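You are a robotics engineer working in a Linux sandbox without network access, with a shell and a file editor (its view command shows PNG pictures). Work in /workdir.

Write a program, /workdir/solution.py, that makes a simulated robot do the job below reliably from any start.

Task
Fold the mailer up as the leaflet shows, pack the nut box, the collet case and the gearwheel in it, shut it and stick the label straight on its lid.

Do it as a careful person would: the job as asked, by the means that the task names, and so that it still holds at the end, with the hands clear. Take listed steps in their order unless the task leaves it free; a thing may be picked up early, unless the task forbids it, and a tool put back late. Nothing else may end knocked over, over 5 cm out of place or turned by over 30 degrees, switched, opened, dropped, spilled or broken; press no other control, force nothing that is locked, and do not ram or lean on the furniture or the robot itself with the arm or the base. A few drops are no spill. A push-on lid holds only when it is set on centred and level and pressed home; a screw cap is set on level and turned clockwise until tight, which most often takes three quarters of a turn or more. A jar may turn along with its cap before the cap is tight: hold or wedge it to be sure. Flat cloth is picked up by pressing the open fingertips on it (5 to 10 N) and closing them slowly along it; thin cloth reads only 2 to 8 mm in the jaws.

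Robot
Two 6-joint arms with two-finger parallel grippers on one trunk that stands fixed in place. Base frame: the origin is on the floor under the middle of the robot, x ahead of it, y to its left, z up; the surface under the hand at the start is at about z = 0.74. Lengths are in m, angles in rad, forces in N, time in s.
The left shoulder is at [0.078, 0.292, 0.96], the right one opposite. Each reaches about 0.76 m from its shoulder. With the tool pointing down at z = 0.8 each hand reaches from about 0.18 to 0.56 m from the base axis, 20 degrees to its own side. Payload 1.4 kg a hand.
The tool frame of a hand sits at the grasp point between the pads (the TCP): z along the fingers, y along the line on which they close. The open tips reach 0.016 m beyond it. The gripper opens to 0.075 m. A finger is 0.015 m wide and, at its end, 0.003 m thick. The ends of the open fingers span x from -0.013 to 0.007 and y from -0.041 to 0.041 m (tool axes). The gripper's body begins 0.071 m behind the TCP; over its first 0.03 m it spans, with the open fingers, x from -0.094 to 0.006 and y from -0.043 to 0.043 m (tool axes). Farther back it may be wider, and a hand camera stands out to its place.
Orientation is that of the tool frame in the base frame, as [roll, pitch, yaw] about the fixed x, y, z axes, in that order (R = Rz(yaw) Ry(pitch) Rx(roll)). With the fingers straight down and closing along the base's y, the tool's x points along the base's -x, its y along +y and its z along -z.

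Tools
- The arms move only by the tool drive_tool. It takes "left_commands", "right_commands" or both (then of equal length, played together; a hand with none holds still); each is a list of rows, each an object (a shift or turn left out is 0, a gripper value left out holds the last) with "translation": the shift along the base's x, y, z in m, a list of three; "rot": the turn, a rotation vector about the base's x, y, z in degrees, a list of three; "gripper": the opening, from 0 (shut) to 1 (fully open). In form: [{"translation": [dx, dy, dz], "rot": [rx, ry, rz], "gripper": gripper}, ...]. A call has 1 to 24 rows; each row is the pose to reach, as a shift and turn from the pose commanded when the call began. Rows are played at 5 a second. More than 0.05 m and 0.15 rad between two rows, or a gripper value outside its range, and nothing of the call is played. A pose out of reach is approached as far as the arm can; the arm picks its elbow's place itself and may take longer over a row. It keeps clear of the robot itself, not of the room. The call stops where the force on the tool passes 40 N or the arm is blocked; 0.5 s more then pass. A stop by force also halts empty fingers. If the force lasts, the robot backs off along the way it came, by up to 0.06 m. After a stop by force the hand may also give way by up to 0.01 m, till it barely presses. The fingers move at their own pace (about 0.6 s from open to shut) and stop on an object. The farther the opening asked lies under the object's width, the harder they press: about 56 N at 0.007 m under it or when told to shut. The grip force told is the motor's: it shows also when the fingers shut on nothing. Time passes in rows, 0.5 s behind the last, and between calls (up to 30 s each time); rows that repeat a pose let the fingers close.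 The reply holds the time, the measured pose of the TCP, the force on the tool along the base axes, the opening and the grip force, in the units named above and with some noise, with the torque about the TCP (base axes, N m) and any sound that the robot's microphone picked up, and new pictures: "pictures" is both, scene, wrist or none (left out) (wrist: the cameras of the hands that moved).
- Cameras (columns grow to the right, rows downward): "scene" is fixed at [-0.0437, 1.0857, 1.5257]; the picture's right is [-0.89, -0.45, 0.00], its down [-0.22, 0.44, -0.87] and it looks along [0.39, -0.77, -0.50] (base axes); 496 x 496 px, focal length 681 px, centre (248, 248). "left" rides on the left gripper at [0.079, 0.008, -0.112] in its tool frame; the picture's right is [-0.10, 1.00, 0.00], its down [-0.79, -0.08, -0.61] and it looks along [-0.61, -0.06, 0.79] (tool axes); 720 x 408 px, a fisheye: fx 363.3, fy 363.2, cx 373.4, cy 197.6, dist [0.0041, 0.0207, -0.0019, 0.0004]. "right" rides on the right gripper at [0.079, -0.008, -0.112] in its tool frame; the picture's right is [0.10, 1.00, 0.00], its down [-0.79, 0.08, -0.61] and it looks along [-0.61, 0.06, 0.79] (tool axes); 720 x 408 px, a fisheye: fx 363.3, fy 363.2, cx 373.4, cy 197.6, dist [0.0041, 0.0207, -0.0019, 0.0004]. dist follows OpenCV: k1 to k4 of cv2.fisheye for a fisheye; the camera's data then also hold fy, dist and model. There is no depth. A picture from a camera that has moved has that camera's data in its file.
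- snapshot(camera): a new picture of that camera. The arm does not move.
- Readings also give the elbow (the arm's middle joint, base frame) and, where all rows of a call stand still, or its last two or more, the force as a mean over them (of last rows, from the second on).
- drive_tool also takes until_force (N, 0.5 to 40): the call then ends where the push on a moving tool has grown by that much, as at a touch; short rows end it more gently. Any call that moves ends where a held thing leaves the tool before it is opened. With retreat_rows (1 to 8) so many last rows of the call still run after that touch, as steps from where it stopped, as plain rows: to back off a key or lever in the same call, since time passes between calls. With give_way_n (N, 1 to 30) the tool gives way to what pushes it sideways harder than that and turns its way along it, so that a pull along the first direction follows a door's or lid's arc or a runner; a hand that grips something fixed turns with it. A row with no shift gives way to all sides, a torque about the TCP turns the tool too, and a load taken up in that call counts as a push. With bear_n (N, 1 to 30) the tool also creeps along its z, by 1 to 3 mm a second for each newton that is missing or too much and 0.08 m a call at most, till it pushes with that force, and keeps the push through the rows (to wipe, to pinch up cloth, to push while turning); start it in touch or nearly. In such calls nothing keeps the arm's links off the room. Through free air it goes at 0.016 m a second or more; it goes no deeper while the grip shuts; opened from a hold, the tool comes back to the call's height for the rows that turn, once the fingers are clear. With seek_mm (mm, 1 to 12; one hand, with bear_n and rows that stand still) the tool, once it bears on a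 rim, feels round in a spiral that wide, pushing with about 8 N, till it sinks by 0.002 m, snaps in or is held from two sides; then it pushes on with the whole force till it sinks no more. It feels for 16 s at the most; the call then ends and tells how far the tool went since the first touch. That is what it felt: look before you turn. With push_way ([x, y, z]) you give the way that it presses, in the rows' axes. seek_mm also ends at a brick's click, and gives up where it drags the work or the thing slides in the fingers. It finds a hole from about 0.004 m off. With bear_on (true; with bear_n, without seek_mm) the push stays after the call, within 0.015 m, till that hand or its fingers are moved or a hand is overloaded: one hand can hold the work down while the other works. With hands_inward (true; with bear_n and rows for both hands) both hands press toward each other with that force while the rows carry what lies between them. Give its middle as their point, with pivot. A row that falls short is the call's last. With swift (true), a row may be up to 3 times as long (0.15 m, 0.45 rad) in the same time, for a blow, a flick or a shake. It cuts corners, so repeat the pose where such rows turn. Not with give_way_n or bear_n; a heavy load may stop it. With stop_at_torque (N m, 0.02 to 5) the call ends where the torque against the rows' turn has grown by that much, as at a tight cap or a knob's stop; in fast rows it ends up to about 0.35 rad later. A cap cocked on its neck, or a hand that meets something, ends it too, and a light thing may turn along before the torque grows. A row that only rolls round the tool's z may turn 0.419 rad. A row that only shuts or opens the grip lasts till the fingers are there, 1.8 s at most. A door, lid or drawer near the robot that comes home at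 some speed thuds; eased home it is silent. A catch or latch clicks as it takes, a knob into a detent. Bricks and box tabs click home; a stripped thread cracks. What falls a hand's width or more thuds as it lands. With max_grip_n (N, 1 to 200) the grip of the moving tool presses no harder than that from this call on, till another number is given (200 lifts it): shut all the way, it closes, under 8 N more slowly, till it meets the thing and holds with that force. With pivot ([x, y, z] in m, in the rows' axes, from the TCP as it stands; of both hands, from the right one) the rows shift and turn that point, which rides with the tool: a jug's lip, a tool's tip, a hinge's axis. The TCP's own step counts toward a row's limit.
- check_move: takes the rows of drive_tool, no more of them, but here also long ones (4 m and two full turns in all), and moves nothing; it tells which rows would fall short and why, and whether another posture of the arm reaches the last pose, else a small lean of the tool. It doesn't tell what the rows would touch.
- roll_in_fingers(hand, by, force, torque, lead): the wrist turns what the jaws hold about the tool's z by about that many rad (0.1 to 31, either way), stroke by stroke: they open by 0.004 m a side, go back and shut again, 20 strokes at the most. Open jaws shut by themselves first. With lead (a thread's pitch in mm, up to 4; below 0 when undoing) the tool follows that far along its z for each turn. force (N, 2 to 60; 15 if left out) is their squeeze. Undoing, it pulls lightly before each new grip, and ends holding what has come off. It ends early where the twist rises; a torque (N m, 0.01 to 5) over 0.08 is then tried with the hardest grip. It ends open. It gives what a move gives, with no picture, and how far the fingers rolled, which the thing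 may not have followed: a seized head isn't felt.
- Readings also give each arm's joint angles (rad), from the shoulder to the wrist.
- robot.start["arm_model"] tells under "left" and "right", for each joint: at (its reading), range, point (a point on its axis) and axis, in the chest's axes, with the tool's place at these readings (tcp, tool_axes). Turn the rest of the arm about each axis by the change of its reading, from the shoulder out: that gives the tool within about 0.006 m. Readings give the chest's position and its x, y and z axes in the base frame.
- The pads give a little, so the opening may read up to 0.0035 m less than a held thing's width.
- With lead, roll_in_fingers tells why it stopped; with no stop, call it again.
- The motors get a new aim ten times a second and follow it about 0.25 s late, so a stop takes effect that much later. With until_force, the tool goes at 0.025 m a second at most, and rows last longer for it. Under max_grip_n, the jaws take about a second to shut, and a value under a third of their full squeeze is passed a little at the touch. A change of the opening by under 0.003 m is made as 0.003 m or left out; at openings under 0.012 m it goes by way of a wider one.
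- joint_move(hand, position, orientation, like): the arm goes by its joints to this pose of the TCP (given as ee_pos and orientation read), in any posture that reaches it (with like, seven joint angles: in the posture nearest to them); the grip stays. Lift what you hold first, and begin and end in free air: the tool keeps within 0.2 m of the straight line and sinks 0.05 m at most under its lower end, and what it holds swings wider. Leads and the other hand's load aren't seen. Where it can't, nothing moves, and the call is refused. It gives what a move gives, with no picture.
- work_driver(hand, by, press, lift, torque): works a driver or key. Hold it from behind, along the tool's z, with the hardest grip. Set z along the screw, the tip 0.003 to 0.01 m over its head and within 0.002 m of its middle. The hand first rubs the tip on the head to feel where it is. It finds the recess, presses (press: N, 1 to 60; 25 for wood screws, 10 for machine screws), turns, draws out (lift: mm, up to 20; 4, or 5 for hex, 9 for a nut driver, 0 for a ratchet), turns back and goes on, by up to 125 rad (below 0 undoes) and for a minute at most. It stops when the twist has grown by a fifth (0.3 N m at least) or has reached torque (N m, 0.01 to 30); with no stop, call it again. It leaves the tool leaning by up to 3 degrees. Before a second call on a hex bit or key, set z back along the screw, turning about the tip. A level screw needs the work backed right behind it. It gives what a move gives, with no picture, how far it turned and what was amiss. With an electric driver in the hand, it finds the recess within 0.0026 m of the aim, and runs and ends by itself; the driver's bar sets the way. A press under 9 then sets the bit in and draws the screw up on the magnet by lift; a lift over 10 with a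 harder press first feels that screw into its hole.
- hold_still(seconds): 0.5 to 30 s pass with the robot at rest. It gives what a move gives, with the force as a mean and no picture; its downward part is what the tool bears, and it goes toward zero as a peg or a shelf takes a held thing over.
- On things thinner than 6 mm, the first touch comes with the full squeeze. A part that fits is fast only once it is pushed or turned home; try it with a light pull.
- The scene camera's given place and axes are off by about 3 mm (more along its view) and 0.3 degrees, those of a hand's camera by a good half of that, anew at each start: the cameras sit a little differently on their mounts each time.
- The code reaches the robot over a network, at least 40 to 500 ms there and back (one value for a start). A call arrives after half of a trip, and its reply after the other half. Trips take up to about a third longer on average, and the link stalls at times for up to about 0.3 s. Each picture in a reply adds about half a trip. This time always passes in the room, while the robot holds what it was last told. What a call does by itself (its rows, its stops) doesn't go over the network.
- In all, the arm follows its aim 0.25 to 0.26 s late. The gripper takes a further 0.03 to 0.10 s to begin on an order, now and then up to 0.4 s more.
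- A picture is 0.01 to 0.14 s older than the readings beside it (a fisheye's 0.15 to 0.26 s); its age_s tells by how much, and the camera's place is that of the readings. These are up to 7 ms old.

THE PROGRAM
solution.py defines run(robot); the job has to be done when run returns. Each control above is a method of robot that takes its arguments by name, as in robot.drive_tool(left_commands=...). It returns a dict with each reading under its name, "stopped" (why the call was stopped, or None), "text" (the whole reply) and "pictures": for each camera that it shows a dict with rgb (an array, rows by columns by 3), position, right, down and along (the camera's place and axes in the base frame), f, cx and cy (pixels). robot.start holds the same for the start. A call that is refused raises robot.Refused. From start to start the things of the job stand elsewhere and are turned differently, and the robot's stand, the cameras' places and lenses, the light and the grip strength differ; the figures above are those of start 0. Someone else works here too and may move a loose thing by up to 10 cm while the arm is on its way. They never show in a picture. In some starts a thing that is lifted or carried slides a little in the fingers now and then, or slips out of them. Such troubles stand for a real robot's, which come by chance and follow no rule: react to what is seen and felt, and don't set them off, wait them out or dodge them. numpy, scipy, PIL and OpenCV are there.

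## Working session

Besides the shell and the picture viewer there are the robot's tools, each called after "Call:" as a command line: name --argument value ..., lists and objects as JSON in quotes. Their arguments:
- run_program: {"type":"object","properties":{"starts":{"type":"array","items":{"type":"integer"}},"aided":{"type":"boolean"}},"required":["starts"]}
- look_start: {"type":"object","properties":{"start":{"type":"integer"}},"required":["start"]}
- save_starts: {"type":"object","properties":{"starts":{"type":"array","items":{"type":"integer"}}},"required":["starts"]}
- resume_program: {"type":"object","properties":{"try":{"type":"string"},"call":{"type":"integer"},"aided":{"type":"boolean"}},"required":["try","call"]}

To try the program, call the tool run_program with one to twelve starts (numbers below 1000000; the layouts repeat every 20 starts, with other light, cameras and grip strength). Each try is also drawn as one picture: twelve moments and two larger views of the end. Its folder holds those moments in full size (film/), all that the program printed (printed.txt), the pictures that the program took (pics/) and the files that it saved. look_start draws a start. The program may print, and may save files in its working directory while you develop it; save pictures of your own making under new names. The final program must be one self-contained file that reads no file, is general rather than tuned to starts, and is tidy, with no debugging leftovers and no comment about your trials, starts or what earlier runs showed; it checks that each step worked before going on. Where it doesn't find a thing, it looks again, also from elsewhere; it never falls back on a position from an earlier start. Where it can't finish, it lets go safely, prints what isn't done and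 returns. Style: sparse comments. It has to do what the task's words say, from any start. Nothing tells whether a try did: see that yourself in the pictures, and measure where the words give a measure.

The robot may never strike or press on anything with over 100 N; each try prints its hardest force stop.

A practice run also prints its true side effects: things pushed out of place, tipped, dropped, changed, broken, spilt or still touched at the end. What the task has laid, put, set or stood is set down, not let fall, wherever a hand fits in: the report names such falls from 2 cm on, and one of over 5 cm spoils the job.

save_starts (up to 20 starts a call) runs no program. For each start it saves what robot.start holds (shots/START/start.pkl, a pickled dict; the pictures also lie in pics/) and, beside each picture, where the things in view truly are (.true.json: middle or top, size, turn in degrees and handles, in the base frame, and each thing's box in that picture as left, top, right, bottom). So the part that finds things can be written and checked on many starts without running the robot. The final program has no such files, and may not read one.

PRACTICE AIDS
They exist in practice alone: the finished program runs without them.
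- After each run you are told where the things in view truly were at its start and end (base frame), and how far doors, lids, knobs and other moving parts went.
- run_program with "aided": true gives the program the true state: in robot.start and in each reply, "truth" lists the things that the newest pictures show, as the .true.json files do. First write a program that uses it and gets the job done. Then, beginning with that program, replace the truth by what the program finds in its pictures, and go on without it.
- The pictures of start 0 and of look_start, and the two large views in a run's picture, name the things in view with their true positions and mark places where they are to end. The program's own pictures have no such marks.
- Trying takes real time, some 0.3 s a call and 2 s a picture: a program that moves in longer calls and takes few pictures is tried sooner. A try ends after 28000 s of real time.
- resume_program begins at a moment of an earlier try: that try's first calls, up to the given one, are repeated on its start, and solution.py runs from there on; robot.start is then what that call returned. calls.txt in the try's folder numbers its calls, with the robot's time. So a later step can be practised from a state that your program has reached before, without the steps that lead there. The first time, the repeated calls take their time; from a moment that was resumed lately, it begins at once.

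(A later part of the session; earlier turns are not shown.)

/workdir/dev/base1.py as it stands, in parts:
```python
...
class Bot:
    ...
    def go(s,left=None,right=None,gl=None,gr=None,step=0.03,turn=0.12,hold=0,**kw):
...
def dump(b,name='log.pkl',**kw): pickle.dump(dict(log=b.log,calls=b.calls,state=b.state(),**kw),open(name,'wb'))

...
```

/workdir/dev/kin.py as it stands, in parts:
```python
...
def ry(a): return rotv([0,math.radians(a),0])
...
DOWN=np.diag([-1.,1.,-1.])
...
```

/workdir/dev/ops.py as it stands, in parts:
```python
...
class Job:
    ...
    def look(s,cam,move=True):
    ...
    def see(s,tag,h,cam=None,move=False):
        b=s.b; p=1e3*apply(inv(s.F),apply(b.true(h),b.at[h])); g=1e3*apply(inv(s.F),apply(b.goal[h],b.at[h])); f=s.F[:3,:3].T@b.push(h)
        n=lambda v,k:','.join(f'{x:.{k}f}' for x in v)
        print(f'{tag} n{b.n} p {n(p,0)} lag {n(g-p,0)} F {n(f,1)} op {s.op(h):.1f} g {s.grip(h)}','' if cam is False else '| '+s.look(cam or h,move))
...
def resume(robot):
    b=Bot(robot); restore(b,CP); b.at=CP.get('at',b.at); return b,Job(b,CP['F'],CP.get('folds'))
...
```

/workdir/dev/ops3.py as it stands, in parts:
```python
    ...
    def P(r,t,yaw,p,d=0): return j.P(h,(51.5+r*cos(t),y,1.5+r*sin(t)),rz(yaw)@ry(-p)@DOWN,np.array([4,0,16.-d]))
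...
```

```bash
cd /workdir/dev; cat ops.py ops2.py ops3.py; cat e12.py e13.py e14.py; cat mk pr
```

```text
OTHER={'left':'right','right':'left'}; SIDE={'left':1,'right':-1}
NAMES={'front wall':'front','back wall':'back','lid':'lid','tuck flap':'flap'}
for _w,_n in(('left','L'),('right','R')):
    NAMES.update({f'{_w} front ear':'front ear'+_n,f'{_w} back ear':'back ear'+_n,f'{_w} outer wall':'outer'+_n,f'{_w} wall top':'top'+_n,f'{_w} inner wall':'inner'+_n,f'{_w} lid wing':'wing'+_n})
def sin(a): return math.sin(math.radians(a))
def cos(a): return math.cos(math.radians(a))
class Job:
    def __init__(s,b,F,folds=None): s.b=b; s.F=F; s.folds=dict(folds or {})
    def A(s,x,y,z,*a,**k): return s.F@aim(np.array([x,y,z])/1e3,*a,**k)
    def V(s,*v): return s.F[:3,:3]@v
    def P(s,h,p,R,t):
        s.b.at[h]=np.array(t)/1e3; return s.F@pose((np.array(p,float)-R@t)/1e3,R)
    def go(s,h,G=None,g=None,f=None,**kw):
        a={h:G,'g'+h[0]:None if g is None else (np.array(g)/75).clip(0,1)}
        if np.ndim(a['g'+h[0]])==0 and g is not None: a['g'+h[0]]=float(a['g'+h[0]])
        if f is not None: a['f'+h[0]]=np.array(f,float)@s.F[:3,:3].T
        return s.b.go(**a,**kw)
    def op(s,h): return s.b.last[h+'_opening']*1e3
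    def grip(s,h): return s.b.last[h+'_gripper_force']
    def wait(s,t): s.b.last=dict(s.b.last,**s.b.r.hold_still(seconds=t)); s.b.n+=1
    def look(s,cam,move=True):
        s.b.snap(cam); seen={}; m=''
        for t in s.b.last['truth']:
            if t['name']=='mailer':
                m=f"M {t['centre']} {t['yaw']+90:.0f} {t['tilt']}"
                if move: s.F=pose([t['centre'][0],t['centre'][1],0.74],rz(t['yaw']+90))
            elif t['name'][7:] in NAMES and 'now' in t: seen[NAMES[t['name'][7:]]]=t['now']
        s.folds.update(seen)
        return m+' '+' '.join(f"{k.replace('front ear','fe').replace('back ear','be')} {v:.0f}" for k,v in sorted(seen.items()) if abs(v)>1.5)
    def see(s,tag,h,cam=None,move=False):
        b=s.b; p=1e3*apply(inv(s.F),apply(b.true(h),b.at[h])); g=1e3*apply(inv(s.F),apply(b.goal[h],b.at[h])); f=s.F[:3,:3].T@b.push(h)
        n=lambda v,k:','.join(f'{x:.{k}f}' for x in v)
        print(f'{tag} n{b.n} p {n(p,0)} lag {n(g-p,0)} F {n(f,1)} op {s.op(h):.1f} g {s.grip(h)}','' if cam is False else '| '+s.look(cam or h,move))
    def save(s,name): checkpoint(s.b,name,F=s.F,folds=s.folds,at=s.b.at)
    def press(s,h,x,y,az,pitch,force=22,spin=0):
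        s.b.at[h]=TIP; s.held=np.array([x,y]); G=lambda z,d=0:pose(-d*s.A(x,y,z,az,pitch,0,spin)[:3,2])@s.A(x,y,z,az,pitch,0,spin)
        s.go(h,[G(50,0.06),G(10)],0,hold=1,max_grip_n=30)
        T,Jm=s.b.ch[h].jac(s.b.q(h)); force=min(force,4.0/np.abs(Jm[2,3:]+np.cross(Jm[3:,3:].T,T[:3,:3]@TIP)[:,2]).max())
        for k in range(3):
            s.go(h,G(3),f=(0,0,-4),hold=2); s.go(h,G(3),f=(0,0,-force),hold=5,ramp=5)
            s.see(f'hold {s.b.last[h+"_wrist_force"]}',h,False)
            if not s.b.last['stopped']: break
            force*=0.8
    def release(s,h):
        b=s.b; s.go(h,f=(0,0,0),G=b.goal[h],hold=2); s.go(h,pose([0,0,0.047]-0.06*b.goal[h][:3,2])@b.goal[h])
    def arc(s,h,W,T,A,f,tol=0.002,tries=4):
        b=s.b
        for k in range(tries):
            s.go(h,[W(a) for a in A],f=[f*T(a) for a in A],hold=2); A=A[-1:]
            lag=(apply(b.goal[h],b.at[h])-apply(b.true(h),b.at[h]))@s.V(*T(A[0]))
            f=min(f+max(lag,-0.005)*150,8)
            if lag<tol: break
        return f
    def pad(s,h,hinge,az,sg,op,pitch):
        Z=rz(az); u=lambda a:Z@[cos(a),0,sin(a)]
        def P(a,r,lean,dz=0,dy=0):
            R=Z@ry(-lean)@rz(sg*90)@ry(-pitch)@DOWN
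            return s.P(h,np.r_[hinge,dz]+r*u(a)+Z@[0,dy,0],R,np.array([4 if pitch>0 else -3,np.sign((Z.T@R[:,1])[0])*op/2,16]))
        def aimed(f,a,r):
            d=Z.T@(np.r_[s.held-hinge,0]-r*u(a)); return f+Z[:,1]*(Z[:,0]@f)*d[1]/d[0]
        return u,P,aimed
    def carry(s,h,hinge,az,sg,length,top,lean=lambda a:-8,pitch=0,side=0,op=40,push=7,wait=8,stops=()):
        u,P,aimed=s.pad(h,hinge,az,sg,op,pitch); l0=lean(0)
        force=lambda a:aimed(-push*u(a)+(0.5+a/60)*u(a+90),a,length)
        s.go(h,P(0,length+8,l0,50,side),op,f=(0,0,0),hold=2,max_grip_n=40); s.go(h,P(0,length+8,l0,5,side),hold=1)
        s.go(h,P(0,length+7,l0,0,side),f=(0,0,-4),hold=2)
        s.go(h,[P(0,length+3,l0),P(0,length,l0)],f=aimed(-push*u(0),0,length)+[0,0,-4],hold=3,step=0.005); s.see('contact',h,False)
        s.go(h,P(1,length,l0),f=aimed(-push*u(0),0,length),hold=1); A=[2,3.5,5,6.5,8]+list(range(11,top+1,3)); i=0
        for e in list(stops)+[top]:
            B=[a for a in A[i:] if a<=e]; i+=len(B)
            s.go(h,[P(a,length,lean(a)) for a in B],f=[force(a) for a in B],hold=1); s.see(f' {B[-1]}',h); a=B[-1]
            if s.grip(h)<0.4 and a<60: print('SLIPPED'); break
        s.wait(wait)
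        s.go(h,P(a,length,lean(a)),f=(0,0,0),hold=1)
        s.go(h,[P(x,length+4+2*k,lean(x)) for k,x in enumerate(np.linspace(a,a*0.6,5))])
        s.go(h,pose(-0.05*s.b.goal[h][:3,2])@s.b.goal[h],hold=1); s.see('rest',h,move=True)
    def seat(s,h,hinge,az,sg,length,a0,top,pitch=0,op=40,lean=-8):
        u,P,aimed=s.pad(h,hinge,az,sg,op,pitch)
        W=lambda a:P(a,length,lean,1.5-13) if a<85 else P(a,length-14,lean,1.5)
        s.go(h,[P(a0-10,length+10,lean,50),P(a0-10,length+10,lean,-min(12,(length+10)*sin(a0-10)-3))],op,hold=1,max_grip_n=40)
        s.go(h,W(a0),f=aimed(-(3*cos(a0)+2)*u(0),a0,length),hold=1)
        A=np.arange(a0+5,min(top,80)+1,5.)
        s.go(h,[W(a) for a in A],f=[aimed(-(3*cos(a)+2.5)*u(0),a,length) for a in A],hold=1); s.see('seat',h)
        return W,lambda a:u(a+90)
def resume(robot):
    b=Bot(robot); restore(b,CP); b.at=CP.get('at',b.at); return b,Job(b,CP['F'],CP.get('folds'))
def flick(s,h,hinge,az,sg,length,top,pitch=0,side=0,op=20,push=8,wait=4,lean=-5):
    u,P,aimed=s.pad(h,hinge,az,sg,op,pitch)
    force=lambda a:aimed(-push*u(a)+(2+a/60)*u(a+90),a,length)
    s.go(h,P(0,length+8,lean,50,side),op,f=(0,0,0),hold=2,max_grip_n=40); s.go(h,P(0,length+8,lean,5,side),hold=1)
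    s.go(h,P(0,length+7,lean,0,side),f=(0,0,-5),hold=2)
    s.go(h,[P(0,length+3,lean),P(0,length,lean)],f=aimed(-push*u(0),0,length)+[0,0,-5],hold=3,step=0.005); s.see('contact',h,False)
    A=[0,3,7]+list(range(12,top+1,6))
    s.go(h,[P(a,length,lean) for a in A],f=[force(a) for a in A],hold=1); s.see('top',h); a=A[-1]
    s.wait(wait); s.see('held',h,False)
    s.go(h,P(a,length,lean),f=(0,0,0),hold=1)
    s.go(h,[P(x,length+4+k,lean,0,side*k/4) for k,x in enumerate(np.linspace(a,a*0.4,5))],hold=1); s.see('rest',h,move=True)
def hook(s,h,hinge,az,sg,length,a0,top,op=30):
    u,P,aimed=s.pad(h,hinge,az,sg,op,0); lean=lambda a:max(-8,a-52)
    def W(a,r=length,d=10,dy=0): G=P(a,r,lean(a),0,dy); return pose(d/1e3*G[:3,2])@G
    s.go(h,W(a0,length+7,min(10,length*sin(a0)-1),-8),op,hold=2)
    force=lambda a:aimed(-(2*cos(a)+2.5)*u(lean(a)),a,length)
    s.go(h,W(a0,d=min(10,length*sin(a0))),f=force(a0),hold=2); s.see('seat',h)
    for A in(np.arange(a0+5,50,5.),np.arange(50,top+1,5.)):
        s.go(h,[W(a) for a in A],f=[force(a) for a in A],hold=1); s.see(f' {A[-1]:.0f}',h)
    s.wait(8)
    s.go(h,[W(a,length+2) for a in np.linspace(top,top*0.55,4)],f=[(0,0,0)],hold=1); s.go(h,W(top*0.45,length+5,5,-3),hold=1); s.see('rest',h)
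    s.go(h,W(top*0.45,length+5,-15,-3)); s.go(h,pose(s.V(-0.05,-0.04,0.04))@s.b.goal[h],hold=1); s.see('off',h,move=True)
class Edge:
    """Poses that put a point of the outer pad on the free edge of a panel."""
    def __init__(s,j,h,hinge,az,length,pitch,op=40):
        s.j=j; s.h=h; s.hinge=np.array(hinge,float); s.Z=rz(az); s.length=length; s.pitch=pitch; s.op=op
        s.sg=-1 if az%360 in(90,180) else 1
    def u(s,a): return s.Z@[cos(a),0,sin(a)]
    def at(s,a,lean,depth=0,out=0,up=0,op=None):
        R=s.Z@ry(lean)@rz(s.sg*90)@ry(-s.pitch)@DOWN; op=s.op if op is None else op
        t=np.array([(4 if s.pitch>0 else -3)-depth/3,np.sign((s.Z.T@R[:,1])[0])*op/2,16-depth])
        return s.j.P(s.h,np.r_[s.hinge,up]+s.length*s.u(a)+out*s.u(0),R,t)
    def force(s,a,push,lift=0):
        f=-push*s.u(a)+lift*s.u(a+90)
        if s.j.held is None: return f
        d=s.Z.T@(np.r_[s.j.held-s.hinge,0]-s.length*s.u(a)); return f+s.Z[:,1]*(s.Z[:,0]@f)*d[1]/d[0]
    def pry(s,top=45,lean=12,push=7):
        j,h=s.j,s.h; down=np.array([0,0,-6])
        j.go(h,s.at(0,lean,0,8,50),s.op,f=(0,0,0),hold=2,max_grip_n=40); j.go(h,s.at(0,lean,0,8,5),hold=1)
        j.go(h,s.at(0,lean,0,7),f=down,hold=2)
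        j.go(h,[s.at(0,lean,0,3),s.at(0,lean)],f=s.force(0,push)+down,hold=3,step=0.005); j.see('contact',h,False)
        A=[0,1,3,6]+list(range(10,top+1,5))
        j.go(h,[s.at(a,lean) for a in A],f=[s.force(a,push,1+a/40) for a in A],hold=1); ok=j.grip(h)>0.6; j.see('top',h)
        if ok: j.wait(2)
        j.go(h,s.at(top,lean),f=(0,0,0),hold=1)
        j.go(h,[s.at(a,lean,0,2+3*k) for k,a in enumerate(np.linspace(top,top*0.5,5))],hold=1); j.see('rest',h,move=True)
        return ok
    def seat(s,a0,top,lean=12,push=3):
        j,h=s.j,s.h; s.depth=d=float(np.clip(s.length*sin(a0)-3,2,22))
        j.go(h,[s.at(a0,lean,d,14,d+5),s.at(a0,lean,d,14,1)],s.op,f=(0,0,0),hold=1,max_grip_n=40)
        j.go(h,s.at(a0,lean,d,0,1),f=s.force(0,push+2*cos(a0)),hold=2)
        A=np.linspace(a0,top,int((top-a0)/5)+2)[1:]
        j.go(h,[s.at(a,lean,d,0,1) for a in A],f=[s.force(a/2,push*cos(a)+2.5,1) for a in A],hold=1); j.see('seat',h)
    def grab(s,a0,lean=12,force=25):
        j,h=s.j,s.h; a=90-lean; s.seat(a0,a,lean)
        O=np.linspace(s.op,6,6)
        j.go(h,[s.at(a,lean,s.depth,0,1,o) for o in O],O,f=(0,0,0),hold=1)
        j.go(h,g=0,hold=5,max_grip_n=force); j.see('grab',h)
        return j.op(h)>1.2
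Job.held=None
def hinge_turn(j,h,key,a0,A):
    G=j.b.goal[h]; T=lambda a:frames(j.F,dict(j.folds,**{key:a}))[key]; L=inv(T(a0))@G
    return [T(a)@L for a in A]
class Grip:
    """A pinch on the faces of a panel: fingertips at xy, pointing along az (both on the flat blank)."""
    def __init__(s,j,h,key,xy,az,flip=None):
        s.j=j; s.h=h; s.key=key; d=np.array([cos(az),sin(az),0]); best=[]
        for f in([flip] if flip else(1,-1)):
            y=np.array([0,0,f*1.]); R=np.c_[np.cross(y,d),y,d]; s.L=pose(np.r_[xy,1.5]/1e3-R@TIP,R)
            q,e=j.b.ch[h].ik(s.at(),j.b.q(h)); best.append((e*100+abs(q[5])*0.1,f,s.L))
        s.L=min(best)[2]
    def at(s,back=0,**folds): return frames(s.j.F,dict(s.j.folds,**folds))[s.key]@s.L@pose([0,0,-back/1e3])
    def take(s,op=40,force=30,back=45):
        j,h=s.j,s.h; j.b.at[h]=TIP
        j.go(h,s.at(back),op,f=(0,0,0),hold=1,max_grip_n=force); j.go(h,s.at(),hold=2); j.go(h,g=0,hold=5); j.see('take',h)
        return j.op(h)>1.2
    def fold(s,key,A,**kw): return s.j.go(s.h,[s.at(**{key:a}) for a in A],**kw)
def drop(j,h,op=40,back=60):
    j.go(h,j.b.goal[h],f=(0,0,0)); j.go(h,g=op,hold=3); j.go(h,j.b.goal[h]@pose([0,0,-back/1e3]))
def front_wall(j):
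    b=j.b; h='right'
    j.press('left',25,70,-90,38)
    Edge(j,h,(-51.5,-25),180,65,8).pry()
    e=Edge(j,h,(-51.5,-48),180,65,26,op=60); e.seat(max(j.folds.get('front',0),7),78,lean=8)
    e.length=50; W=lambda a:e.at(a,8); T=lambda a:e.u(a+90)
    f=j.arc(h,W,T,[90,110,120,132],3); j.see(f'f {f:.1f}',h); j.wait(8)
    j.go(h,[W(a) for a in(110,85,68)],f=(0,0,0),hold=2,ramp=1)
    j.go(h,e.at(68,8,0,0,70),hold=1); j.see('rest',h,move=True)
    j.release('left')
def wing_lift(j):
    b=j.b; h='right'
    j.go(h,j.A(100,-160,130,0,15),30)
    j.press('left',150,10,-70,32)
    e=Edge(j,h,(178,-72.5),-90,55.5,15); e.pry(); e.grab(max(j.folds.get('wingR',0),8))
    j.go(h,hinge_turn(j,h,'wingR',78,[90]),hold=1)
    j.release('left'); j.press('left',-3,45,-90,35,16); b.at[h]=TIP
    j.go(h,g=16,hold=2); j.go(h,j.A(175,-72.5,16,0,14),hold=1); j.go(h,g=0,hold=5,max_grip_n=7); j.see('wing',h)
    def W(a):
        p=apply(frames(np.eye(4),{'back':a})['back'],[0.175,-0.0725,0.025])*1e3
        return j.P(h,p,ry(-(14+28*min(a,80)/80))@DOWN,np.array([-3,0,8.]))
    T=lambda a:np.array([-sin(a),0,cos(a)])
    for A in([2,5,8,12,16,20,25,30],np.arange(35,91,5.)):
        j.go(h,[W(a) for a in A],f=[(1.5+a/60)*T(a) for a in A],hold=1)
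    j.see(' top',h); j.wait(5)
    j.go(h,[W(a) for a in(80,70,60,55)],f=[(0,0,0)],hold=1)
    j.go(h,g=50,hold=2); j.go(h,pose(-0.06*b.goal[h][:3,2])@b.goal[h],hold=1); j.see('rest',h,move=True)
    j.release('left')
def hook(j):
    b=j.b; h='right'; a=j.folds['back']; y=5
    j.press('left',0,188,-90,38,20)
    def P(r,t,yaw,p,d=0): return j.P(h,(51.5+r*cos(t),y,1.5+r*sin(t)),rz(yaw)@ry(-p)@DOWN,np.array([4,0,16.-d]))
    T=lambda a:np.array([-sin(a),0,cos(a)])
    j.go(h,[P(235,a+25,20,38),P(242,a+5,20,38)],0,max_grip_n=20); j.go(h,P(240,a,20,34,28),hold=1)
    A=np.linspace(a,100,9); W=[P(222-(t-a)/20,t,20-(t-a)/4,np.interp(t,[a,75,100],[32,20,4]),28) for t in A]
    j.go(h,W,f=[0.9*T(t) for t in A],step=0.03,hold=1); j.see(' up',h,'scene')
    Ws=[(192,110),(150,108),(105,112),(97,125),(75,122),(57,120)]
    j.go(h,[P(r,t,0,0) for r,t in Ws],f=1.8*T(120),ramp=3,step=0.012,hold=1)
    f=j.arc(h,lambda t:P(57,t,0,0),T,[125,130,133],3); j.see(f' f {f:.1f}',h,'scene')
    j.wait(8)
    j.go(h,[P(58,115,0,0),P(65,95,0,0),P(90,80,0,0),P(130,70,0,5),P(190,66,0,15),P(250,68,10,25)],f=[(0,0,0)],step=0.02,hold=1); j.see('rest',h,'scene')
def tilt(yaw,az,p,sg=-1):
    yaw,az=-sg*yaw,-sg*az
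    return rotv(np.radians(p)*np.array([sin(az),-cos(az),0]))@rz(yaw)@DOWN
_z=np.arange(16,-45,-2.); _x=np.interp(-_z,[-16,0,20,44],[-9,-22,-42,-75]); _t=np.interp(-_z,[-16,0,20,44],[3,6,10,17])
SHUT=np.array([(x0+(4-x0)*u,s*t,z) for z,x0,t in zip(_z,_x,_t) for u in np.linspace(0,1,7) for s in(1,-1)])/1e3
def touch(j,h,key,xy,R,gap=0,inside=False,**folds):
    """The shut fingers, turned by R, resting against the panel's outer (or inner) face with their tip over xy."""
    T=frames(np.eye(4),dict(j.folds,**folds))[key]; poly=PANELS[key][3][:,:2].astype(np.float32); s=-1 if inside else 1
    G=pose(apply(T,[xy[0]/1e3,xy[1]/1e3,0.003*inside])-R@TIP,R); P=apply(inv(T)@G,SHUT)
    k=max((i for i,p in enumerate(P) if cv2.pointPolygonTest(poly,(float(p[0]),float(p[1])),False)>0),key=lambda i:s*P[i,2])
    G[:3,3]-=T[:3,2]*(P[k,2]-0.003*inside+s*gap/1e3); j.b.at[h]=TIP
    return j.F@G,s*T[:3,2]
def ear(j,h,end,top=143):
    sg=SIDE[h]; key=end+' ear'+'RL'[sg>0]; ex=1 if end=='back' else -1; a0=j.folds[end]
    if end=='front': R=lambda w:tilt(np.interp(w,[0,60],[115,92]),87,45,sg)
    else: R=lambda w:rz(sg*np.interp(w,[0,45,140],[-12,10,42]))@tilt(0,90,47,sg)
    W=lambda w,gap=0:touch(j,h,key,(ex*(51.5+np.interp(w,[45,100],[13,17])),sg*119),R(w),gap,**{key:w,end:a0+np.interp(w,[0,35,90],[0,10,3])})
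    G=W(0,12)[0]; j.go(h,[pose(-0.05*G[:3,2]+[0,0,0.02])@G,G],0,f=(0,0,0),hold=1,max_grip_n=20); j.see('by',h)
    for A in([0,10,20,30],[45,60],[75,90],[105,120,130,top]):
        j.go(h,[W(w)[0] for w in A],f=[W(w)[1]*(0.7+w/150) for w in A],step=0.01,hold=1); j.see(f' {A[-1]}',h,'scene')
    j.wait(7); j.see('held',h)
    j.go(h,[W(w)[0] for w in(120,100,80,68)]+[W(64,4)[0]],f=[(0,0,0)],step=0.02)
    G=j.b.goal[h]; j.go(h,pose(-0.05*G[:3,2]+j.V(0,0,0.03))@G,hold=1); j.see('rest',h,move=True)
def inner_up(j,h):
    sg=SIDE[h]; n='RL'[sg>0]
    e=Edge(j,h,(-33,sg*151.7),sg*90,66.4,10); e.pry(); e.seat(max(j.folds.get('inner'+n,0)+j.folds.get('top'+n,0),8),90,lean=5); j.wait(4)
    j.go(h,[e.at(a,5,e.depth,2) for a in(75,60,48)]+[e.at(45,5,0,8,30)],f=(0,0,0),ramp=1); j.see('inner',h,move=True)
def side_folds(n,o,t):
    top=float(np.interp(t,[0,50,120,150,180],[0,4,25,50,90])); return {'outer'+n:o,'top'+n:top,'inner'+n:t-top}
def outer_up(j,h):
    sg=SIDE[h]; n='RL'[sg>0]; key='inner'+n; t0=j.folds[key]+j.folds.get('top'+n,0)
    def W(o,t,d,back=0):
        T=frames(j.F,side_folds(n,o,t))[key]; z=np.array([sin(d),-sg*cos(d),0]); y=np.array([0,0,-sg*1.]); R=np.c_[np.cross(y,z),y,z]
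        return T@pose(np.array([-0.012,sg*0.196,0.0015])-R@TIP,R)@pose([0,0,-back/1e3])
    j.b.at[h]=TIP; j.go(h,W(0,t0,28,40),30,f=(0,0,0),hold=1,max_grip_n=30); j.go(h,W(0,t0,28),hold=1); j.go(h,g=0,hold=5); j.see('take',h,False)
    K=[(0,t0+10),(5,70),(15,72),(30,65),(45,55),(60,43),(75,30),(88,20)]
    j.go(h,[W(o,t,28) for o,t in K],f=[(0,-sg*1.0*sin(o),1.0*cos(o)) for o,t in K],step=0.015,hold=1); j.see('up',h); j.wait(5)
    j.go(h,[W(75,28,28),W(60,35,28),W(52,38,28)],f=[(0,0,0)],step=0.02); j.go(h,g=30,hold=3); j.go(h,W(52,38,28,40),hold=1); j.see('rest',h)
def roll_over(j,h):
    sg=SIDE[h]; n='RL'[sg>0]; key='inner'+n; t0=j.folds[key]+j.folds.get('top'+n,0); o0=j.folds['outer'+n]
    R=lambda roll,p=33:rx(-sg*roll)@ry(-p)@DOWN
    W=lambda o,t,roll,gap=0:touch(j,h,key,(-5,sg*195),R(roll),gap,**side_folds(n,o,t))
    G=W(o0,t0,25,8)[0]; j.go(h,[pose([0,sg*0.01,0.04])@G,G],0,f=(0,0,0),hold=1,max_grip_n=30)
    K=[(o0+3,t0+10,25),(o0+8,65,20),(o0+12,85,15),(o0+12,105,10),(o0+12,168-o0-2,5)]
    j.go(h,[W(*k)[0] for k in K],f=[W(*k)[1]*0.7 for k in K],step=0.015,hold=1); j.see('over',h); o,t=K[-1][:2]
    j.save('h')
    def S(o,t,roll=None,op=None):
        T=frames(np.eye(4),side_folds(n,o,t)); A=apply(T[key],[0,sg*0.197,0])*1e3; B=apply(T['outer'+n],[0,sg*0.131,0])*1e3; B[2]=min(B[2],A[2])
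        if roll is None: roll=math.degrees(math.atan2(A[2]-B[2],abs(B[1]-A[1])))
        if op is None: op=np.linalg.norm(A-B)
        return j.P(h,A+[0,0,3*abs(cos(o+t))],R(roll),np.array([-3,-sg*op/2,16.])),op
    def do(K,tag,**kw):
        G=[S(*k) for k in K]; P=[];O=[]; A,a=j.b.goal[h],j.op(h)
        for B,c in G:
            m=max(steps(A,B,0.006,0.1),int(abs(c-a)/8)+1); P+=[lerp(A,B,i/m) for i in range(1,m+1)]; O+=list(np.linspace(a,c,m+1)[1:]); A,a=B,c
        j.go(h,P,O,hold=2,**kw); j.see(tag,h)
    do([(o,t,5,70),(o,t,37,70)],'open',f=(0,0,-0.7))
    do([(o,t),(75,105),(90,92)],'carry',f=(0,-sg*1.2,-0.5))
    do([(90,110),(90,130)],'down',f=(0,-sg*0.7,-1))
    do([(90,150),(90,165)],'down',f=(0,0,-0.5))
    do([(90,180)],'shut',f=(0,0,0))
    j.go(h,g=0,hold=6,max_grip_n=40); j.see('tight',h); print('     ',j.look('scene',False))
    j.go(h,g=30,hold=4); j.see('free',h); print('     ',j.look('scene',False))
def run(robot):
    b,j=resume(robot)
    front_wall(j); j.save('b')
    wing_lift(j); j.save('c')
    hook(j)
    j.save('d'); dump(b)
def run(robot):
    b,j=resume(robot); h='left'
    j.go('right',[j.A(60,-140,260,20,15),j.A(-8,-170,110,90,38)])
    j.press('right',-8,-110,90,38,20); j.release('left')
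    j.go(h,j.F@pose([0.04,0.2,0.11],tilt(0,90,45,1)))
    ear(j,h,'back'); j.save('e')
    j.go(h,[j.F@pose([-0.02,0.19,0.13],tilt(85,80,25,1))])
    ear(j,h,'front')
    j.save('f'); dump(b)
def run(robot):
    b,j=resume(robot); h='left'; j.folds['outerL']=45
    roll_over(j,h)
    j.save('i'); dump(b)
#!/bin/bash
# mk [cp.pkl] files...
cd /workdir/dev
if [[ $1 == *.pkl ]]; then python3 -c "
import pickle,base64;print('import pickle,base64\nCP=pickle.loads(base64.b64decode(%r))'%base64.b64encode(open('$1','rb').read()))" > cp.py; shift; else echo > cp.py; fi
cat kin.py cam.py flat.py arm.py box.py base1.py ops.py ops2.py ops3.py cp.py "$@" > ../solution.py; python3 -m py_compile ../solution.py
#!/bin/bash
# short view of the newest run's print-out
d=$(ls -d /workdir/runs/*/ | tail -1); echo $d; sed 's/ rot \[[^]]*\]//; s/  */ /g; s/\[ /[/g' $d/printed.txt
```

```bash
cd /workdir; ls runs | tail -8; ls runs/058_start9 runs/058_start9/film runs/058_start9/pics | head -60; ls v | tail -40; cat dev/clear.py dev/tools.py dev/m.py dev/arm.py | cut -c1-260
```

```text
051_start9
052_start9
053_start9
054_start9
055_start9
056_start9
057_start9
058_start9
runs/058_start9:
calls.txt
cp_h.pkl
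cp_i.pkl
film
film.png
log.pkl
pics
printed.txt
solution.py

runs/058_start9/film:
00_321s.png
01_321s.png
02_338s.png
03_338s.png
04_358s.png
05_358s.png
06_362s.png
07_362s.png
08_364s.png
09_364s.png
10_364s.png
11_364s.png

runs/058_start9/pics:
237_left.json
237_left.png
240_left.json
240_left.png
242_left.json
242_left.png
244_left.json
244_left.png
246_left.json
246_left.png
249_left.json
249_left.png
251_left.json
251_left.png
253_left.json
253_left.png
254_scene.json
254_scene.png
256_left.json
256_left.png
257_scene.json
257_scene.png
a.png
b.png
disp.png
scenes0.png
scenes1.png
from scipy.spatial import ConvexHull
import itertools
def _box(x,y,z): return np.array(list(itertools.product(x,y,z)),float)
def _cyl(c,r,z): return np.array([(c+r*math.cos(a),r*math.sin(a),k) for a in np.arange(8)*math.pi/4+math.pi/8 for k in z])
class Cvx:
    def __init__(s,name,V,step=0.007):
        s.name=name; s.V=np.array(V)/1e3; H=ConvexHull(s.V); s.E=np.unique(np.round(H.equations,6),axis=0); P=[]
        for t in H.simplices:
            a,b,c=s.V[t]; n=int(max(np.linalg.norm(a-b),np.linalg.norm(a-c),np.linalg.norm(b-c))/step)+1
            P+=[a+(b-a)*i/n+(c-a)*j/n for i in range(n+1) for j in range(n+1-i)]
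        P=np.array(P); s.P=P[np.unique(np.round(P/step*1.5),axis=0,return_index=True)[1]]; s.P=np.r_[s.P,s.V]
    def d(s,P): return (P@s.E[:,:3].T+s.E[:,3]).max(1)
def _fing(sg):
    sec=lambda z,x,t:[(a,sg*b,z) for a in(x,4) for b in(0,t)]
    return [Cvx('tip',sec(16,-9,3)+sec(0,-22,6),0.004),Cvx('fing',sec(0,-22,6)+sec(-20,-42,10),0.005),Cvx('fing2',sec(-20,-42,10)+sec(-44,-75,17)),Cvx('root',_box((-97,5),(0,sg*29),(-62,-44)))]
FING={sg:_fing(sg) for sg in(1,-1)}
BODY=[Cvx('rail',_box((-94,8),(-44,44),(-84,-58))),Cvx('motor',np.r_[_cyl(-44,33,(-84,-175)),_box((-94,-75),(-15,15),(-84,-108))],0.01),Cvx('stalk',_box((-15,80),(-12,12),(-135,-118)),0.01),Cvx('cam',_box((66,100),(-22,22),(-136,-102))),Cvx('wrist',_box((-84,-
def pieces(T,op): return [(c,T@pose([0,sg*op/2,0])) for sg in(1,-1) for c in FING[sg]]+[(c,T) for c in BODY]
def cloud(pc): return np.concatenate([apply(T,c.P) for c,T in pc])
def dist(pc,P,skip=()):
    best=(9,None,0)
    for c,T in pc:
        if c.name in skip: continue
        d=c.d(apply(inv(T),P)); i=d.argmin()
        if d[i]<best[0]: best=(d[i],c.name,i)
    return best
def _grid(poly):
    g=np.array(list(itertools.product(np.arange(-0.3,0.3,0.006),repeat=2)),np.float32); pl=poly[:,:2].astype(np.float32)
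    lo,hi=pl.min(0),pl.max(0); g=g[((g>=lo)&(g<=hi)).all(1)]
    g=[p for p in g if cv2.pointPolygonTest(pl,(float(p[0]),float(p[1])),False)>0]
    for a,b in zip(pl,np.roll(pl,1,0)): g+=list(np.linspace(a,b,int(np.linalg.norm(a-b)/0.004)+2))
    return np.c_[np.array(g),np.full(len(g),0.0015)]
GRID={k:_grid(v[3]) for k,v in PANELS.items()}
def envs(lx,ly):
    X,Y=lx*1e3,ly*1e3
    return [Cvx('table',_box((X-320,X+200),(-900,900),(700,740)),1),Cvx('slab',_box((-200,120),(-380,380),(835,895)),1),
      Cvx('label',_box((X-43,X+43),(Y-30,Y+30),(800,808)),1),Cvx('post',_box((X+5,X+50),(Y-32,Y+32),(740,806)),1),Cvx('disp',np.r_[_box((X+65,X+148),(Y-42,Y+42),(740,800)),_box((X+85,X+125),(Y-35,Y+35),(740,822))],1),
      Cvx('leaflet',[(X-25,Y+y,740) for y in(365,785)]+[(X+168,Y+y,z) for y in(365,785) for z in(740,1005)]+[(X+110,Y+y,1005) for y in(365,785)],1)]
def margin(ch,T,q):
    q,e=ch.ik(T,q,80)
    m=np.minimum(q-ch.lim[:,0],ch.lim[:,1]-q)*[1,1,1,1,1,1]; m[2]=min(m[2],2.85-q[2])
    return (m.min() if e<5e-4 else -e*10),int(m.argmin()),q
def draw(items,name='a.png',c=(0.35,0,0.82),sc=1100,W=470):
    out=[]
    for ax in([[0,-1,0],[-1,0,0]],[[0,-1,0],[0,0,-1]],[[1,0,0],[0,0,-1]]):
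        im=np.full((W,W,3),255,np.uint8); px=lambda P:np.int32((np.asarray(P)-c)@np.array(ax).T*sc+W/2)
        for P,col,hull in items:
            u=px(P); cv2.polylines(im,[cv2.convexHull(u) if hull else u],True,col,1,cv2.LINE_AA)
        out.append(im)
    return np.hstack(out)
def scene_items(F,folds,hands,env=[]):
    T=frames(F,folds); it=[(apply(T[k],v[3]),(190,120,30),0) for k,v in PANELS.items()]+[(c.V,(0,150,0),1) for c in env]
    for h,(G,op) in hands.items(): it+=[(apply(T,c.V),(200,0,0) if h=='left' else (0,0,200),1) for c,T in pieces(G,op)]
    return it
def report(F,folds,hands,env,skip=('tip',),Q={}):
    T=frames(F,folds); names=np.concatenate([[k]*len(g) for k,g in GRID.items()]); B=np.concatenate([apply(T[k],g) for k,g in GRID.items()])
    pc={h:pieces(*v) for h,v in hands.items()}; o={}
    for h in pc:
        d,n,i=dist(pc[h],B,skip); o[h[0]+'box']=(d*1e3-1.5,f'{n}-{names[i]}')
        P=cloud([c for c in pc[h] if c[0].name not in('tip','fing')]); d,n,i=dist([(c,np.eye(4)) for c in env],P); o[h[0]+'env']=(d*1e3,n)
        m,j,q=margin(CH[h],hands[h][0],Q.get(h,CH[h].q0)); o[h[0]+'ik']=(math.degrees(m),f'j{j+1}')
    if len(pc)==2:
        d,n,i=dist(pc['left'],cloud(pc['right'])); o['hh']=(d*1e3,n)
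    return o
def show(o): return ' '.join(f'{k} {v[0]:.0f}({v[1]})' for k,v in o.items())
import json,pickle,glob,sys
exec(open('/workdir/dev/kin.py').read()); exec(open('/workdir/dev/cam.py').read())
np.set_printoptions(suppress=True,precision=4,linewidth=200)
def load(f):
    p=json.load(open(f[:-4]+'.json')); p['rgb']=cv2.imread(f)[...,::-1].copy(); return p
def save(n,im): cv2.imwrite('/workdir/v/'+n,np.ascontiguousarray(im[...,::-1]))
S0=pickle.load(open('/workdir/shots/0/start.pkl','rb'))
CH={h:Chain(S0['arm_model'][h],np.array(S0['chest position'])) for h in('left','right')}
exec(open('/workdir/dev/box.py').read()); exec(open('/workdir/dev/clear.py').read())
TIP=np.array([-0.003,0,0.016])
def aim(tip,yaw=0,pitch=0,roll=0,spin=0,off=TIP):
    R=rz(yaw)@ry(-pitch)@rx(roll)@rz(spin)@DOWN
    return pose(np.asarray(tip,float)-R@off+[0,0,0.009*abs(R[2,0])+0.002*abs(R[2,1])],R)
import sys,cv2,numpy as np
# m.py out cols scale files...
out,cols,sc=sys.argv[1],int(sys.argv[2]),float(sys.argv[3])
ims=[]
for f in sys.argv[4:]:
    im=cv2.imread(f)
    if im is None: continue
    im=cv2.resize(im,None,fx=sc,fy=sc,interpolation=cv2.INTER_CUBIC if sc>1 else cv2.INTER_AREA)
    cv2.putText(im,f.split('/')[-1][:-4],(4,14),0,0.5,(0,255,255),1); ims.append(im)
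H=max(i.shape[0] for i in ims);W=max(i.shape[1] for i in ims)
rows=(len(ims)+cols-1)//cols
o=np.zeros((rows*H,cols*W,3),np.uint8)
for k,i in enumerate(ims): o[k//cols*H:k//cols*H+i.shape[0],k%cols*W:k%cols*W+i.shape[1]]=i
cv2.imwrite(out,o)
ARM={'left': {'at': [0.41068, 0.06301, 0.0, 1.5865, 1.49226, 1.56853, 0.41225], 'range': [[-2.58309, 3.01942], [-1.53589, 2.05949], [0.0, 0.0], [0.03491, 3.05433], [-1.53589, 1.53589], [0.03491, 3.10669], [-2.05949, 2.05949]], 'point': [[0.06, 0.3, -0.0409], [
```

View /workdir/start0/pics/000_scene.png

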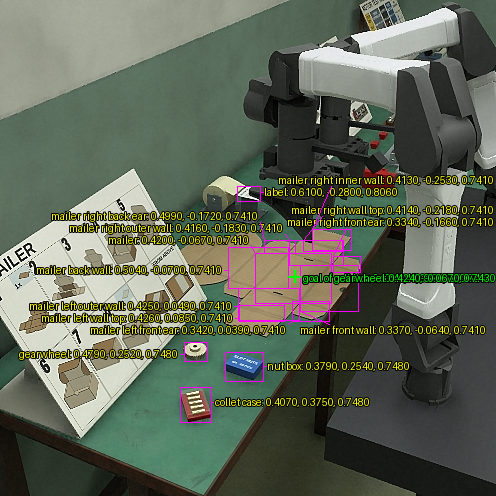

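```bash
cd /workdir; ls v pics; python3 dev/m.py v/a.png 3 0.6 runs/058_start9/pics/24[0469]_left.png runs/058_start9/pics/25[16]_left.png; dev/pr | tail -20
```

```text
pics:

v:
a.png
b.png
disp.png
scenes0.png
scenes1.png
/workdir/runs/058_start9/
over n194 p -5,78,76 lag -0,1,-6 F 2.3,-0.6,-4.6 op 0.0 g 2.0 | M [0.353, -0.045, 0.741] -1 0 back 66 beL 84 front 68 feL 84 innerL 97 outerL 79 topL 16
CHECKPOINT h 195
open n196 p 3,73,77 lag -3,4,-8 F 0.9,-1.0,-2.9 op 70.4 g 0.2 | M [0.353, -0.045, 0.741] -1 0 beL 83 front 69 feL 69 innerL 102 outerL 49 topL 14
carry n198 p 1,41,77 lag -1,-2,-0 F 0.8,-2.5,-1.7 op 50.3 g 0.9 | M [0.353, -0.045, 0.741] -1 0 back 66 beL 90 front 68 feL 90 innerL 84 outerL 90 topL 10
down n200 p 2,45,53 lag -2,1,-4 F 0.6,-0.8,-2.6 op 37.1 g 0.9 | M [0.353, -0.045, 0.741] -1 0 back 66 beL 97 front 68 feL 97 innerL 114 outerL 93 topL 14
down n202 p 4,66,44 lag -4,-1,-14 F 4.1,-2.5,-9.7 op 20.9 g 4.7 | M [0.353, -0.045, 0.741] -1 0 back 66 beL 90 front 68 feL 90 innerL 127 outerL 90 topL 30
shut n204 p 4,75,40 lag -4,0,-15 F 4.5,-2.3,-10.0 op 12.4 g 15.7 | M [0.353, -0.045, 0.741] -1 0 back 66 beL 90 front 68 feL 90 innerL 124 outerL 90 topL 49
tight n206 p 4,76,39 lag -4,-1,-14 F 4.1,-2.3,-9.4 op 8.2 g 39.3 | M [0.353, -0.045, 0.741] -1 0 beL 90 front 68 feL 90 innerL 122 outerL 90 topL 58
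 M [0.353, -0.045, 0.741] -1 0 beL 90 front 68 feL 90 innerL 122 outerL 90 topL 58
free n209 p 5,75,40 lag -5,0,-16 F 4.1,-2.3,-9.7 op 30.3 g 0.5 | M [0.353, -0.045, 0.741] -1 0 beL 89 front 68 feL 89 innerL 113 outerL 89 topL 46
 M [0.353, -0.045, 0.741] -1 0 beL 89 front 68 feL 89 innerL 113 outerL 89 topL 46
CHECKPOINT i 211
```

View /workdir/v/a.png

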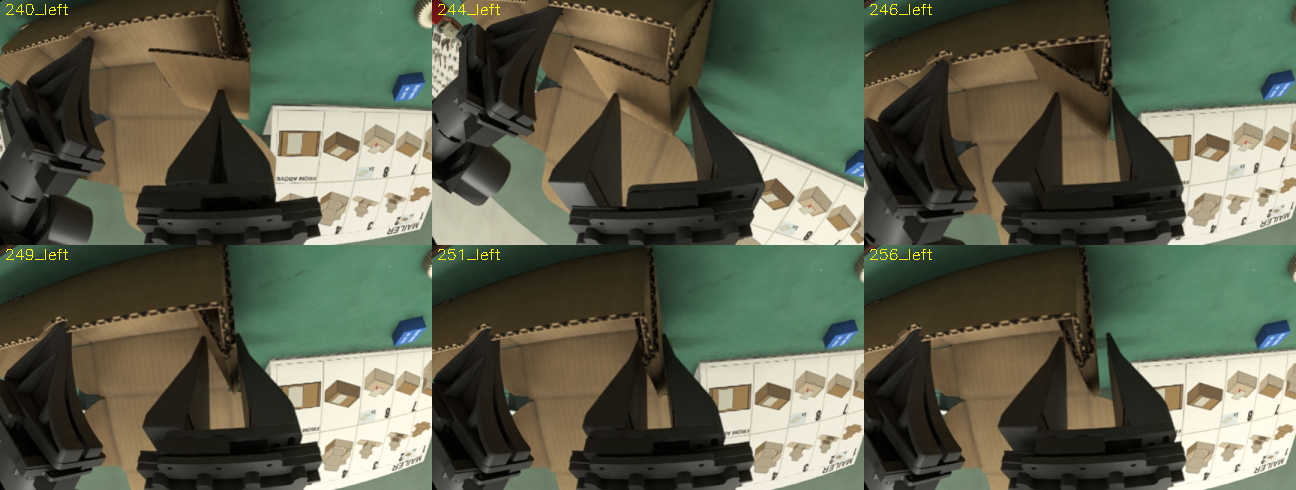

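```bash
cd /workdir/dev; cat > e15.py <<'E'
def run(robot):
    b,j=resume(robot); h='left'; sg=1
    W=lambda x,z,p=38:j.P(h,(x,sg*79.8,z),ry(-p)@DOWN,np.array([4,0,16.]))
    j.go(h,W(15,40),22,f=(0,0,0),hold=1,max_grip_n=10); j.see('a',h)
    j.go(h,W(25,22),hold=2,step=0.005); j.see('b',h)
    j.go(h,W(28,12),hold=2,step=0.005); j.see('c',h)
    j.go(h,W(28,12),13,hold=3); j.see('d',h)
    j.go(h,W(28,6),f=(0,0,-6),hold=3); j.see('e',h)
    j.go(h,W(28,6),10,f=(0,0,-14),hold=5); j.see('f',h); print('     ',j.look('scene',False))
    j.go(h,W(28,6),f=(0,0,-20),hold=5); j.see('f',h)
    j.go(h,g=0,hold=6); j.see('tight',h)
    j.go(h,W(28,16),30,f=(0,0,0),hold=4); j.see('free',h)
    dump(b)
E
./mk ../runs/058_start9/cp_i.pkl e15.py
```

```text
(no output)
```

Call:
resume_program --try "058_start9" --call 211 --aided true

```text
start 9: the program ran to its end; ended at 381 s after 19 calls; force stops 0; side effects: spares box left side is still touched; spares box left inner is still touched; spares box left roll is still touched; picture: runs/059_start9/film.png
truly, at the start (base frame, m): mailer middle [0.38, -0.086, 0.741], turned -84.0 degrees; nut box middle [0.446, 0.284, 0.748], turned 22.0 degrees; mailer inside top [0.384, -0.085, 0.743], turned -84.0 degrees; collet case middle [0.367, 0.377, 0.748], turned -94.0 degrees; gearwheel middle [0.304, 0.219, 0.748], turned -131.0 degrees; label middle [0.56, -0.28, 0.806], turned -90.0 degrees; mailer left inner wall middle [0.36, 0.1, 0.741], turned to -0.0 degrees (shut 90.0, open 0.0); mailer front wall middle [0.296, -0.095, 0.741], turned to 0.0 degrees (shut 90.0, open 0.0); mailer left wall top middle [0.364, 0.065, 0.741], turned to -0.0 degrees (shut 90.0, open 0.0); mailer left front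 ear middle [0.287, 0.007, 0.741], turned to -0.0 degrees (shut 90.0, open 0.0); mailer left outer wall middle [0.367, 0.03, 0.741], turned to -0.0 degrees (shut 90.0, open 0.0); mailer right front ear middle [0.308, -0.197, 0.741], turned to -0.0 degrees (shut 90.0, open 0.0); mailer left back ear middle [0.451, 0.025, 0.741], turned to 0.0 degrees (shut 90.0, open 0.0); mailer right outer wall middle [0.392, -0.201, 0.741], turned to -0.0 degrees (shut 90.0, open 0.0); mailer back wall middle [0.463, -0.077, 0.741], turned to -0.0 degrees (shut 90.0, open 0.0); leaflet middle [0.634, 0.293, 0.873], turned -91.0 degrees
truly, at the end (base frame, m): mailer middle [0.355, -0.042, 0.741], turned -90.0 degrees; nut box middle [0.446, 0.284, 0.748], turned 22.0 degrees; mailer inside top [0.359, -0.042, 0.743], turned -90.0 degrees; collet case middle [0.367, 0.377, 0.748], turned -94.0 degrees; gearwheel middle [0.304, 0.219, 0.748], turned -131.0 degrees; label middle [0.56, -0.28, 0.806], turned -90.0 degrees; mailer left back ear middle [0.398, 0.039, 0.779], turned to 89.0 degrees (shut 90.0, open 0.0); mailer left inner wall middle [0.355, 0.026, 0.781], turned to 106.7 degrees (shut 90.0, open 0.0); mailer left outer wall middle [0.355, 0.042, 0.774], turned to 89.0 degrees (shut 90.0, open 0.0); mailer right outer wall middle [0.355, -0.158, 0.742], turned to 0.0 degrees (shut 90.0, open 0.0); mailer left wall top middle [0.355, 0.04, 0.809], turned to 53.5 degrees (shut 90.0, open 0.0); mailer right front ear middle [0.291, -0.144, 0.77], turned to -0.1 degrees (shut 90.0, open 0.0); mailer left front ear middle [0.312, 0.039, 0.779], turned to 89.0 degrees (shut 90.0, open 0.0); mailer right back ear middle [0.419, -0.144, 0.77], turned to -1.3 degrees (shut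 90.0, open 0.0); mailer back wall middle [0.42, -0.042, 0.771], turned to 66.1 degrees (shut 90.0, open 0.0); mailer right wall top middle [0.355, -0.193, 0.742], turned to 0.2 degrees (shut 90.0, open 0.0)
truly, parts that move: mailer left inner wall turns from 90 (shut) to 0 (open) degrees: -0 at the start, -0 to 127.3 on the way, 106.7 at the end; mailer front wall turns from 90 (shut) to 0 (open) degrees: 0 at the start, 0 to 68.9 on the way, 67.6 at the end; mailer left wall top turns from 90 (shut) to 0 (open) degrees: -0 at the start, -0 to 60.2 on the way, 53.5 at the end; mailer left front ear turns from 90 (shut) to 0 (open) degrees: -0 at the start, -0 to 97.3 on the way, 89 at the end; mailer left outer wall turns from 90 (shut) to 0 (open) degrees: -0 at the start, -0 to 93 on the way, 89 at the end; mailer right front ear turns from 90 (shut) to 0 (open) degrees: -0 at the start, -0.1 to -0 on the way, -0.1 at the end; mailer left back ear turns from 90 (shut) to 0 (open) degrees: 0 at the start, 0 to 96.8 on the way, 89 at the end; mailer right outer wall turns from 90 (shut) to 0 (open) degrees: -0 at the start, -0 to 0.1 on the way, 0 at the end
a n212 p 9,77,39 lag 6,3,1 F 1.5,0.4,-0.8 op 21.6 g 0.4 | M [0.353, -0.045, 0.741] -1 0 beL 89 front 68 feL 89 innerL 116 outerL 90 topL 44
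b n214 p 23,76,24 lag 2,4,-2 F 1.2,0.3,-1.6 op 21.6 g 0.0 | M [0.353, -0.045, 0.741] -1 0 back 66 beL 90 feL 90 innerL 120 outerL 90 topL 45
c n216 p 28,76,16 lag -0,4,-4 F 1.3,0.2,-2.2 op 21.6 g 0.4 | M [0.353, -0.045, 0.741] -1 0 back 66 beL 90 feL 90 innerL 121 outerL 90 topL 46
d n218 p 28,80,16 lag 0,0,-4 F 1.5,-0.5,-2.7 op 13.1 g 3.6 | M [0.353, -0.045, 0.741] -1 0 back 66 beL 90 feL 90 innerL 121 outerL 90 topL 54
  TEXT 220 ['stopped in row 1 (left hand): the held thing left the tool; the commanded pose is now the measured one']
  STOP stopped in row 1 (left hand): the held thing left the tool; the commanded pose is now the measured one
e n220 p 28,80,13 lag 0,0,0 F 0.0,0.0,0.0 op 12.8 g 1.8 | M [0.353, -0.044, 0.741] -1 0 beL 90 front 68 feL 90 innerL 120 outerL 90 topL 56
  TEXT 222 ['stopped in row 4 (left hand): the held thing left the tool; the commanded pose is now the measured one']
  STOP stopped in row 4 (left hand): the held thing left the tool; the commanded pose is now the measured one
f n222 p 29,78,13 lag 0,0,0 F 0.0,0.0,0.0 op 8.8 g 18.0 | M [0.353, -0.047, 0.742] -1 0 beL 90 front 68 feL 90 innerL 121 outerL 90 topL 58
      M [0.353, -0.047, 0.742] -1 0 beL 90 front 68 feL 90 innerL 121 outerL 90 topL 58
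f n225 p 22,82,6 lag 6,-2,0 F 2.7,0.0,-22.4 op 10.4 g 2.0 | M [0.354, -0.046, 0.742] -1 0 beL 90 front 68 feL 90 innerL 119 outerL 90 topL 59
tight n227 p 20,82,6 lag 8,-2,0 F 3.0,-0.0,-22.8 op 9.0 g 9.3 | M [0.354, -0.046, 0.741] -1 0 beL 90 front 68 feL 90 innerL 119 outerL 90 topL 60
free n229 p 27,74,13 lag 1,6,3 F -1.3,1.1,2.8 op 30.1 g 0.0 | M [0.355, -0.042, 0.741] 0 0 back 66 beL 89 feL 89 innerL 107 outerL 89 topL 54
```

```bash
cd /workdir; ls runs/059_start9/pics runs/059_start9/film; python3 dev/m.py v/a.png 2 0.9 $(ls runs/059_start9/pics/*_left.png | sed -n '3p;6p;7p;9p')
```

```text
runs/059_start9/film:
00_341s.png
01_341s.png
02_360s.png
03_360s.png
04_360s.png
05_364s.png
06_364s.png
07_375s.png
08_375s.png
09_375s.png
10_381s.png
11_381s.png

runs/059_start9/pics:
259_scene.json
259_scene.png
261_left.json
261_left.png
263_left.json
263_left.png
265_left.json
265_left.png
267_left.json
267_left.png
269_left.json
269_left.png
271_left.json
271_left.png
272_scene.json
272_scene.png
274_left.json
274_left.png
276_left.json
276_left.png
278_left.json
278_left.png
```

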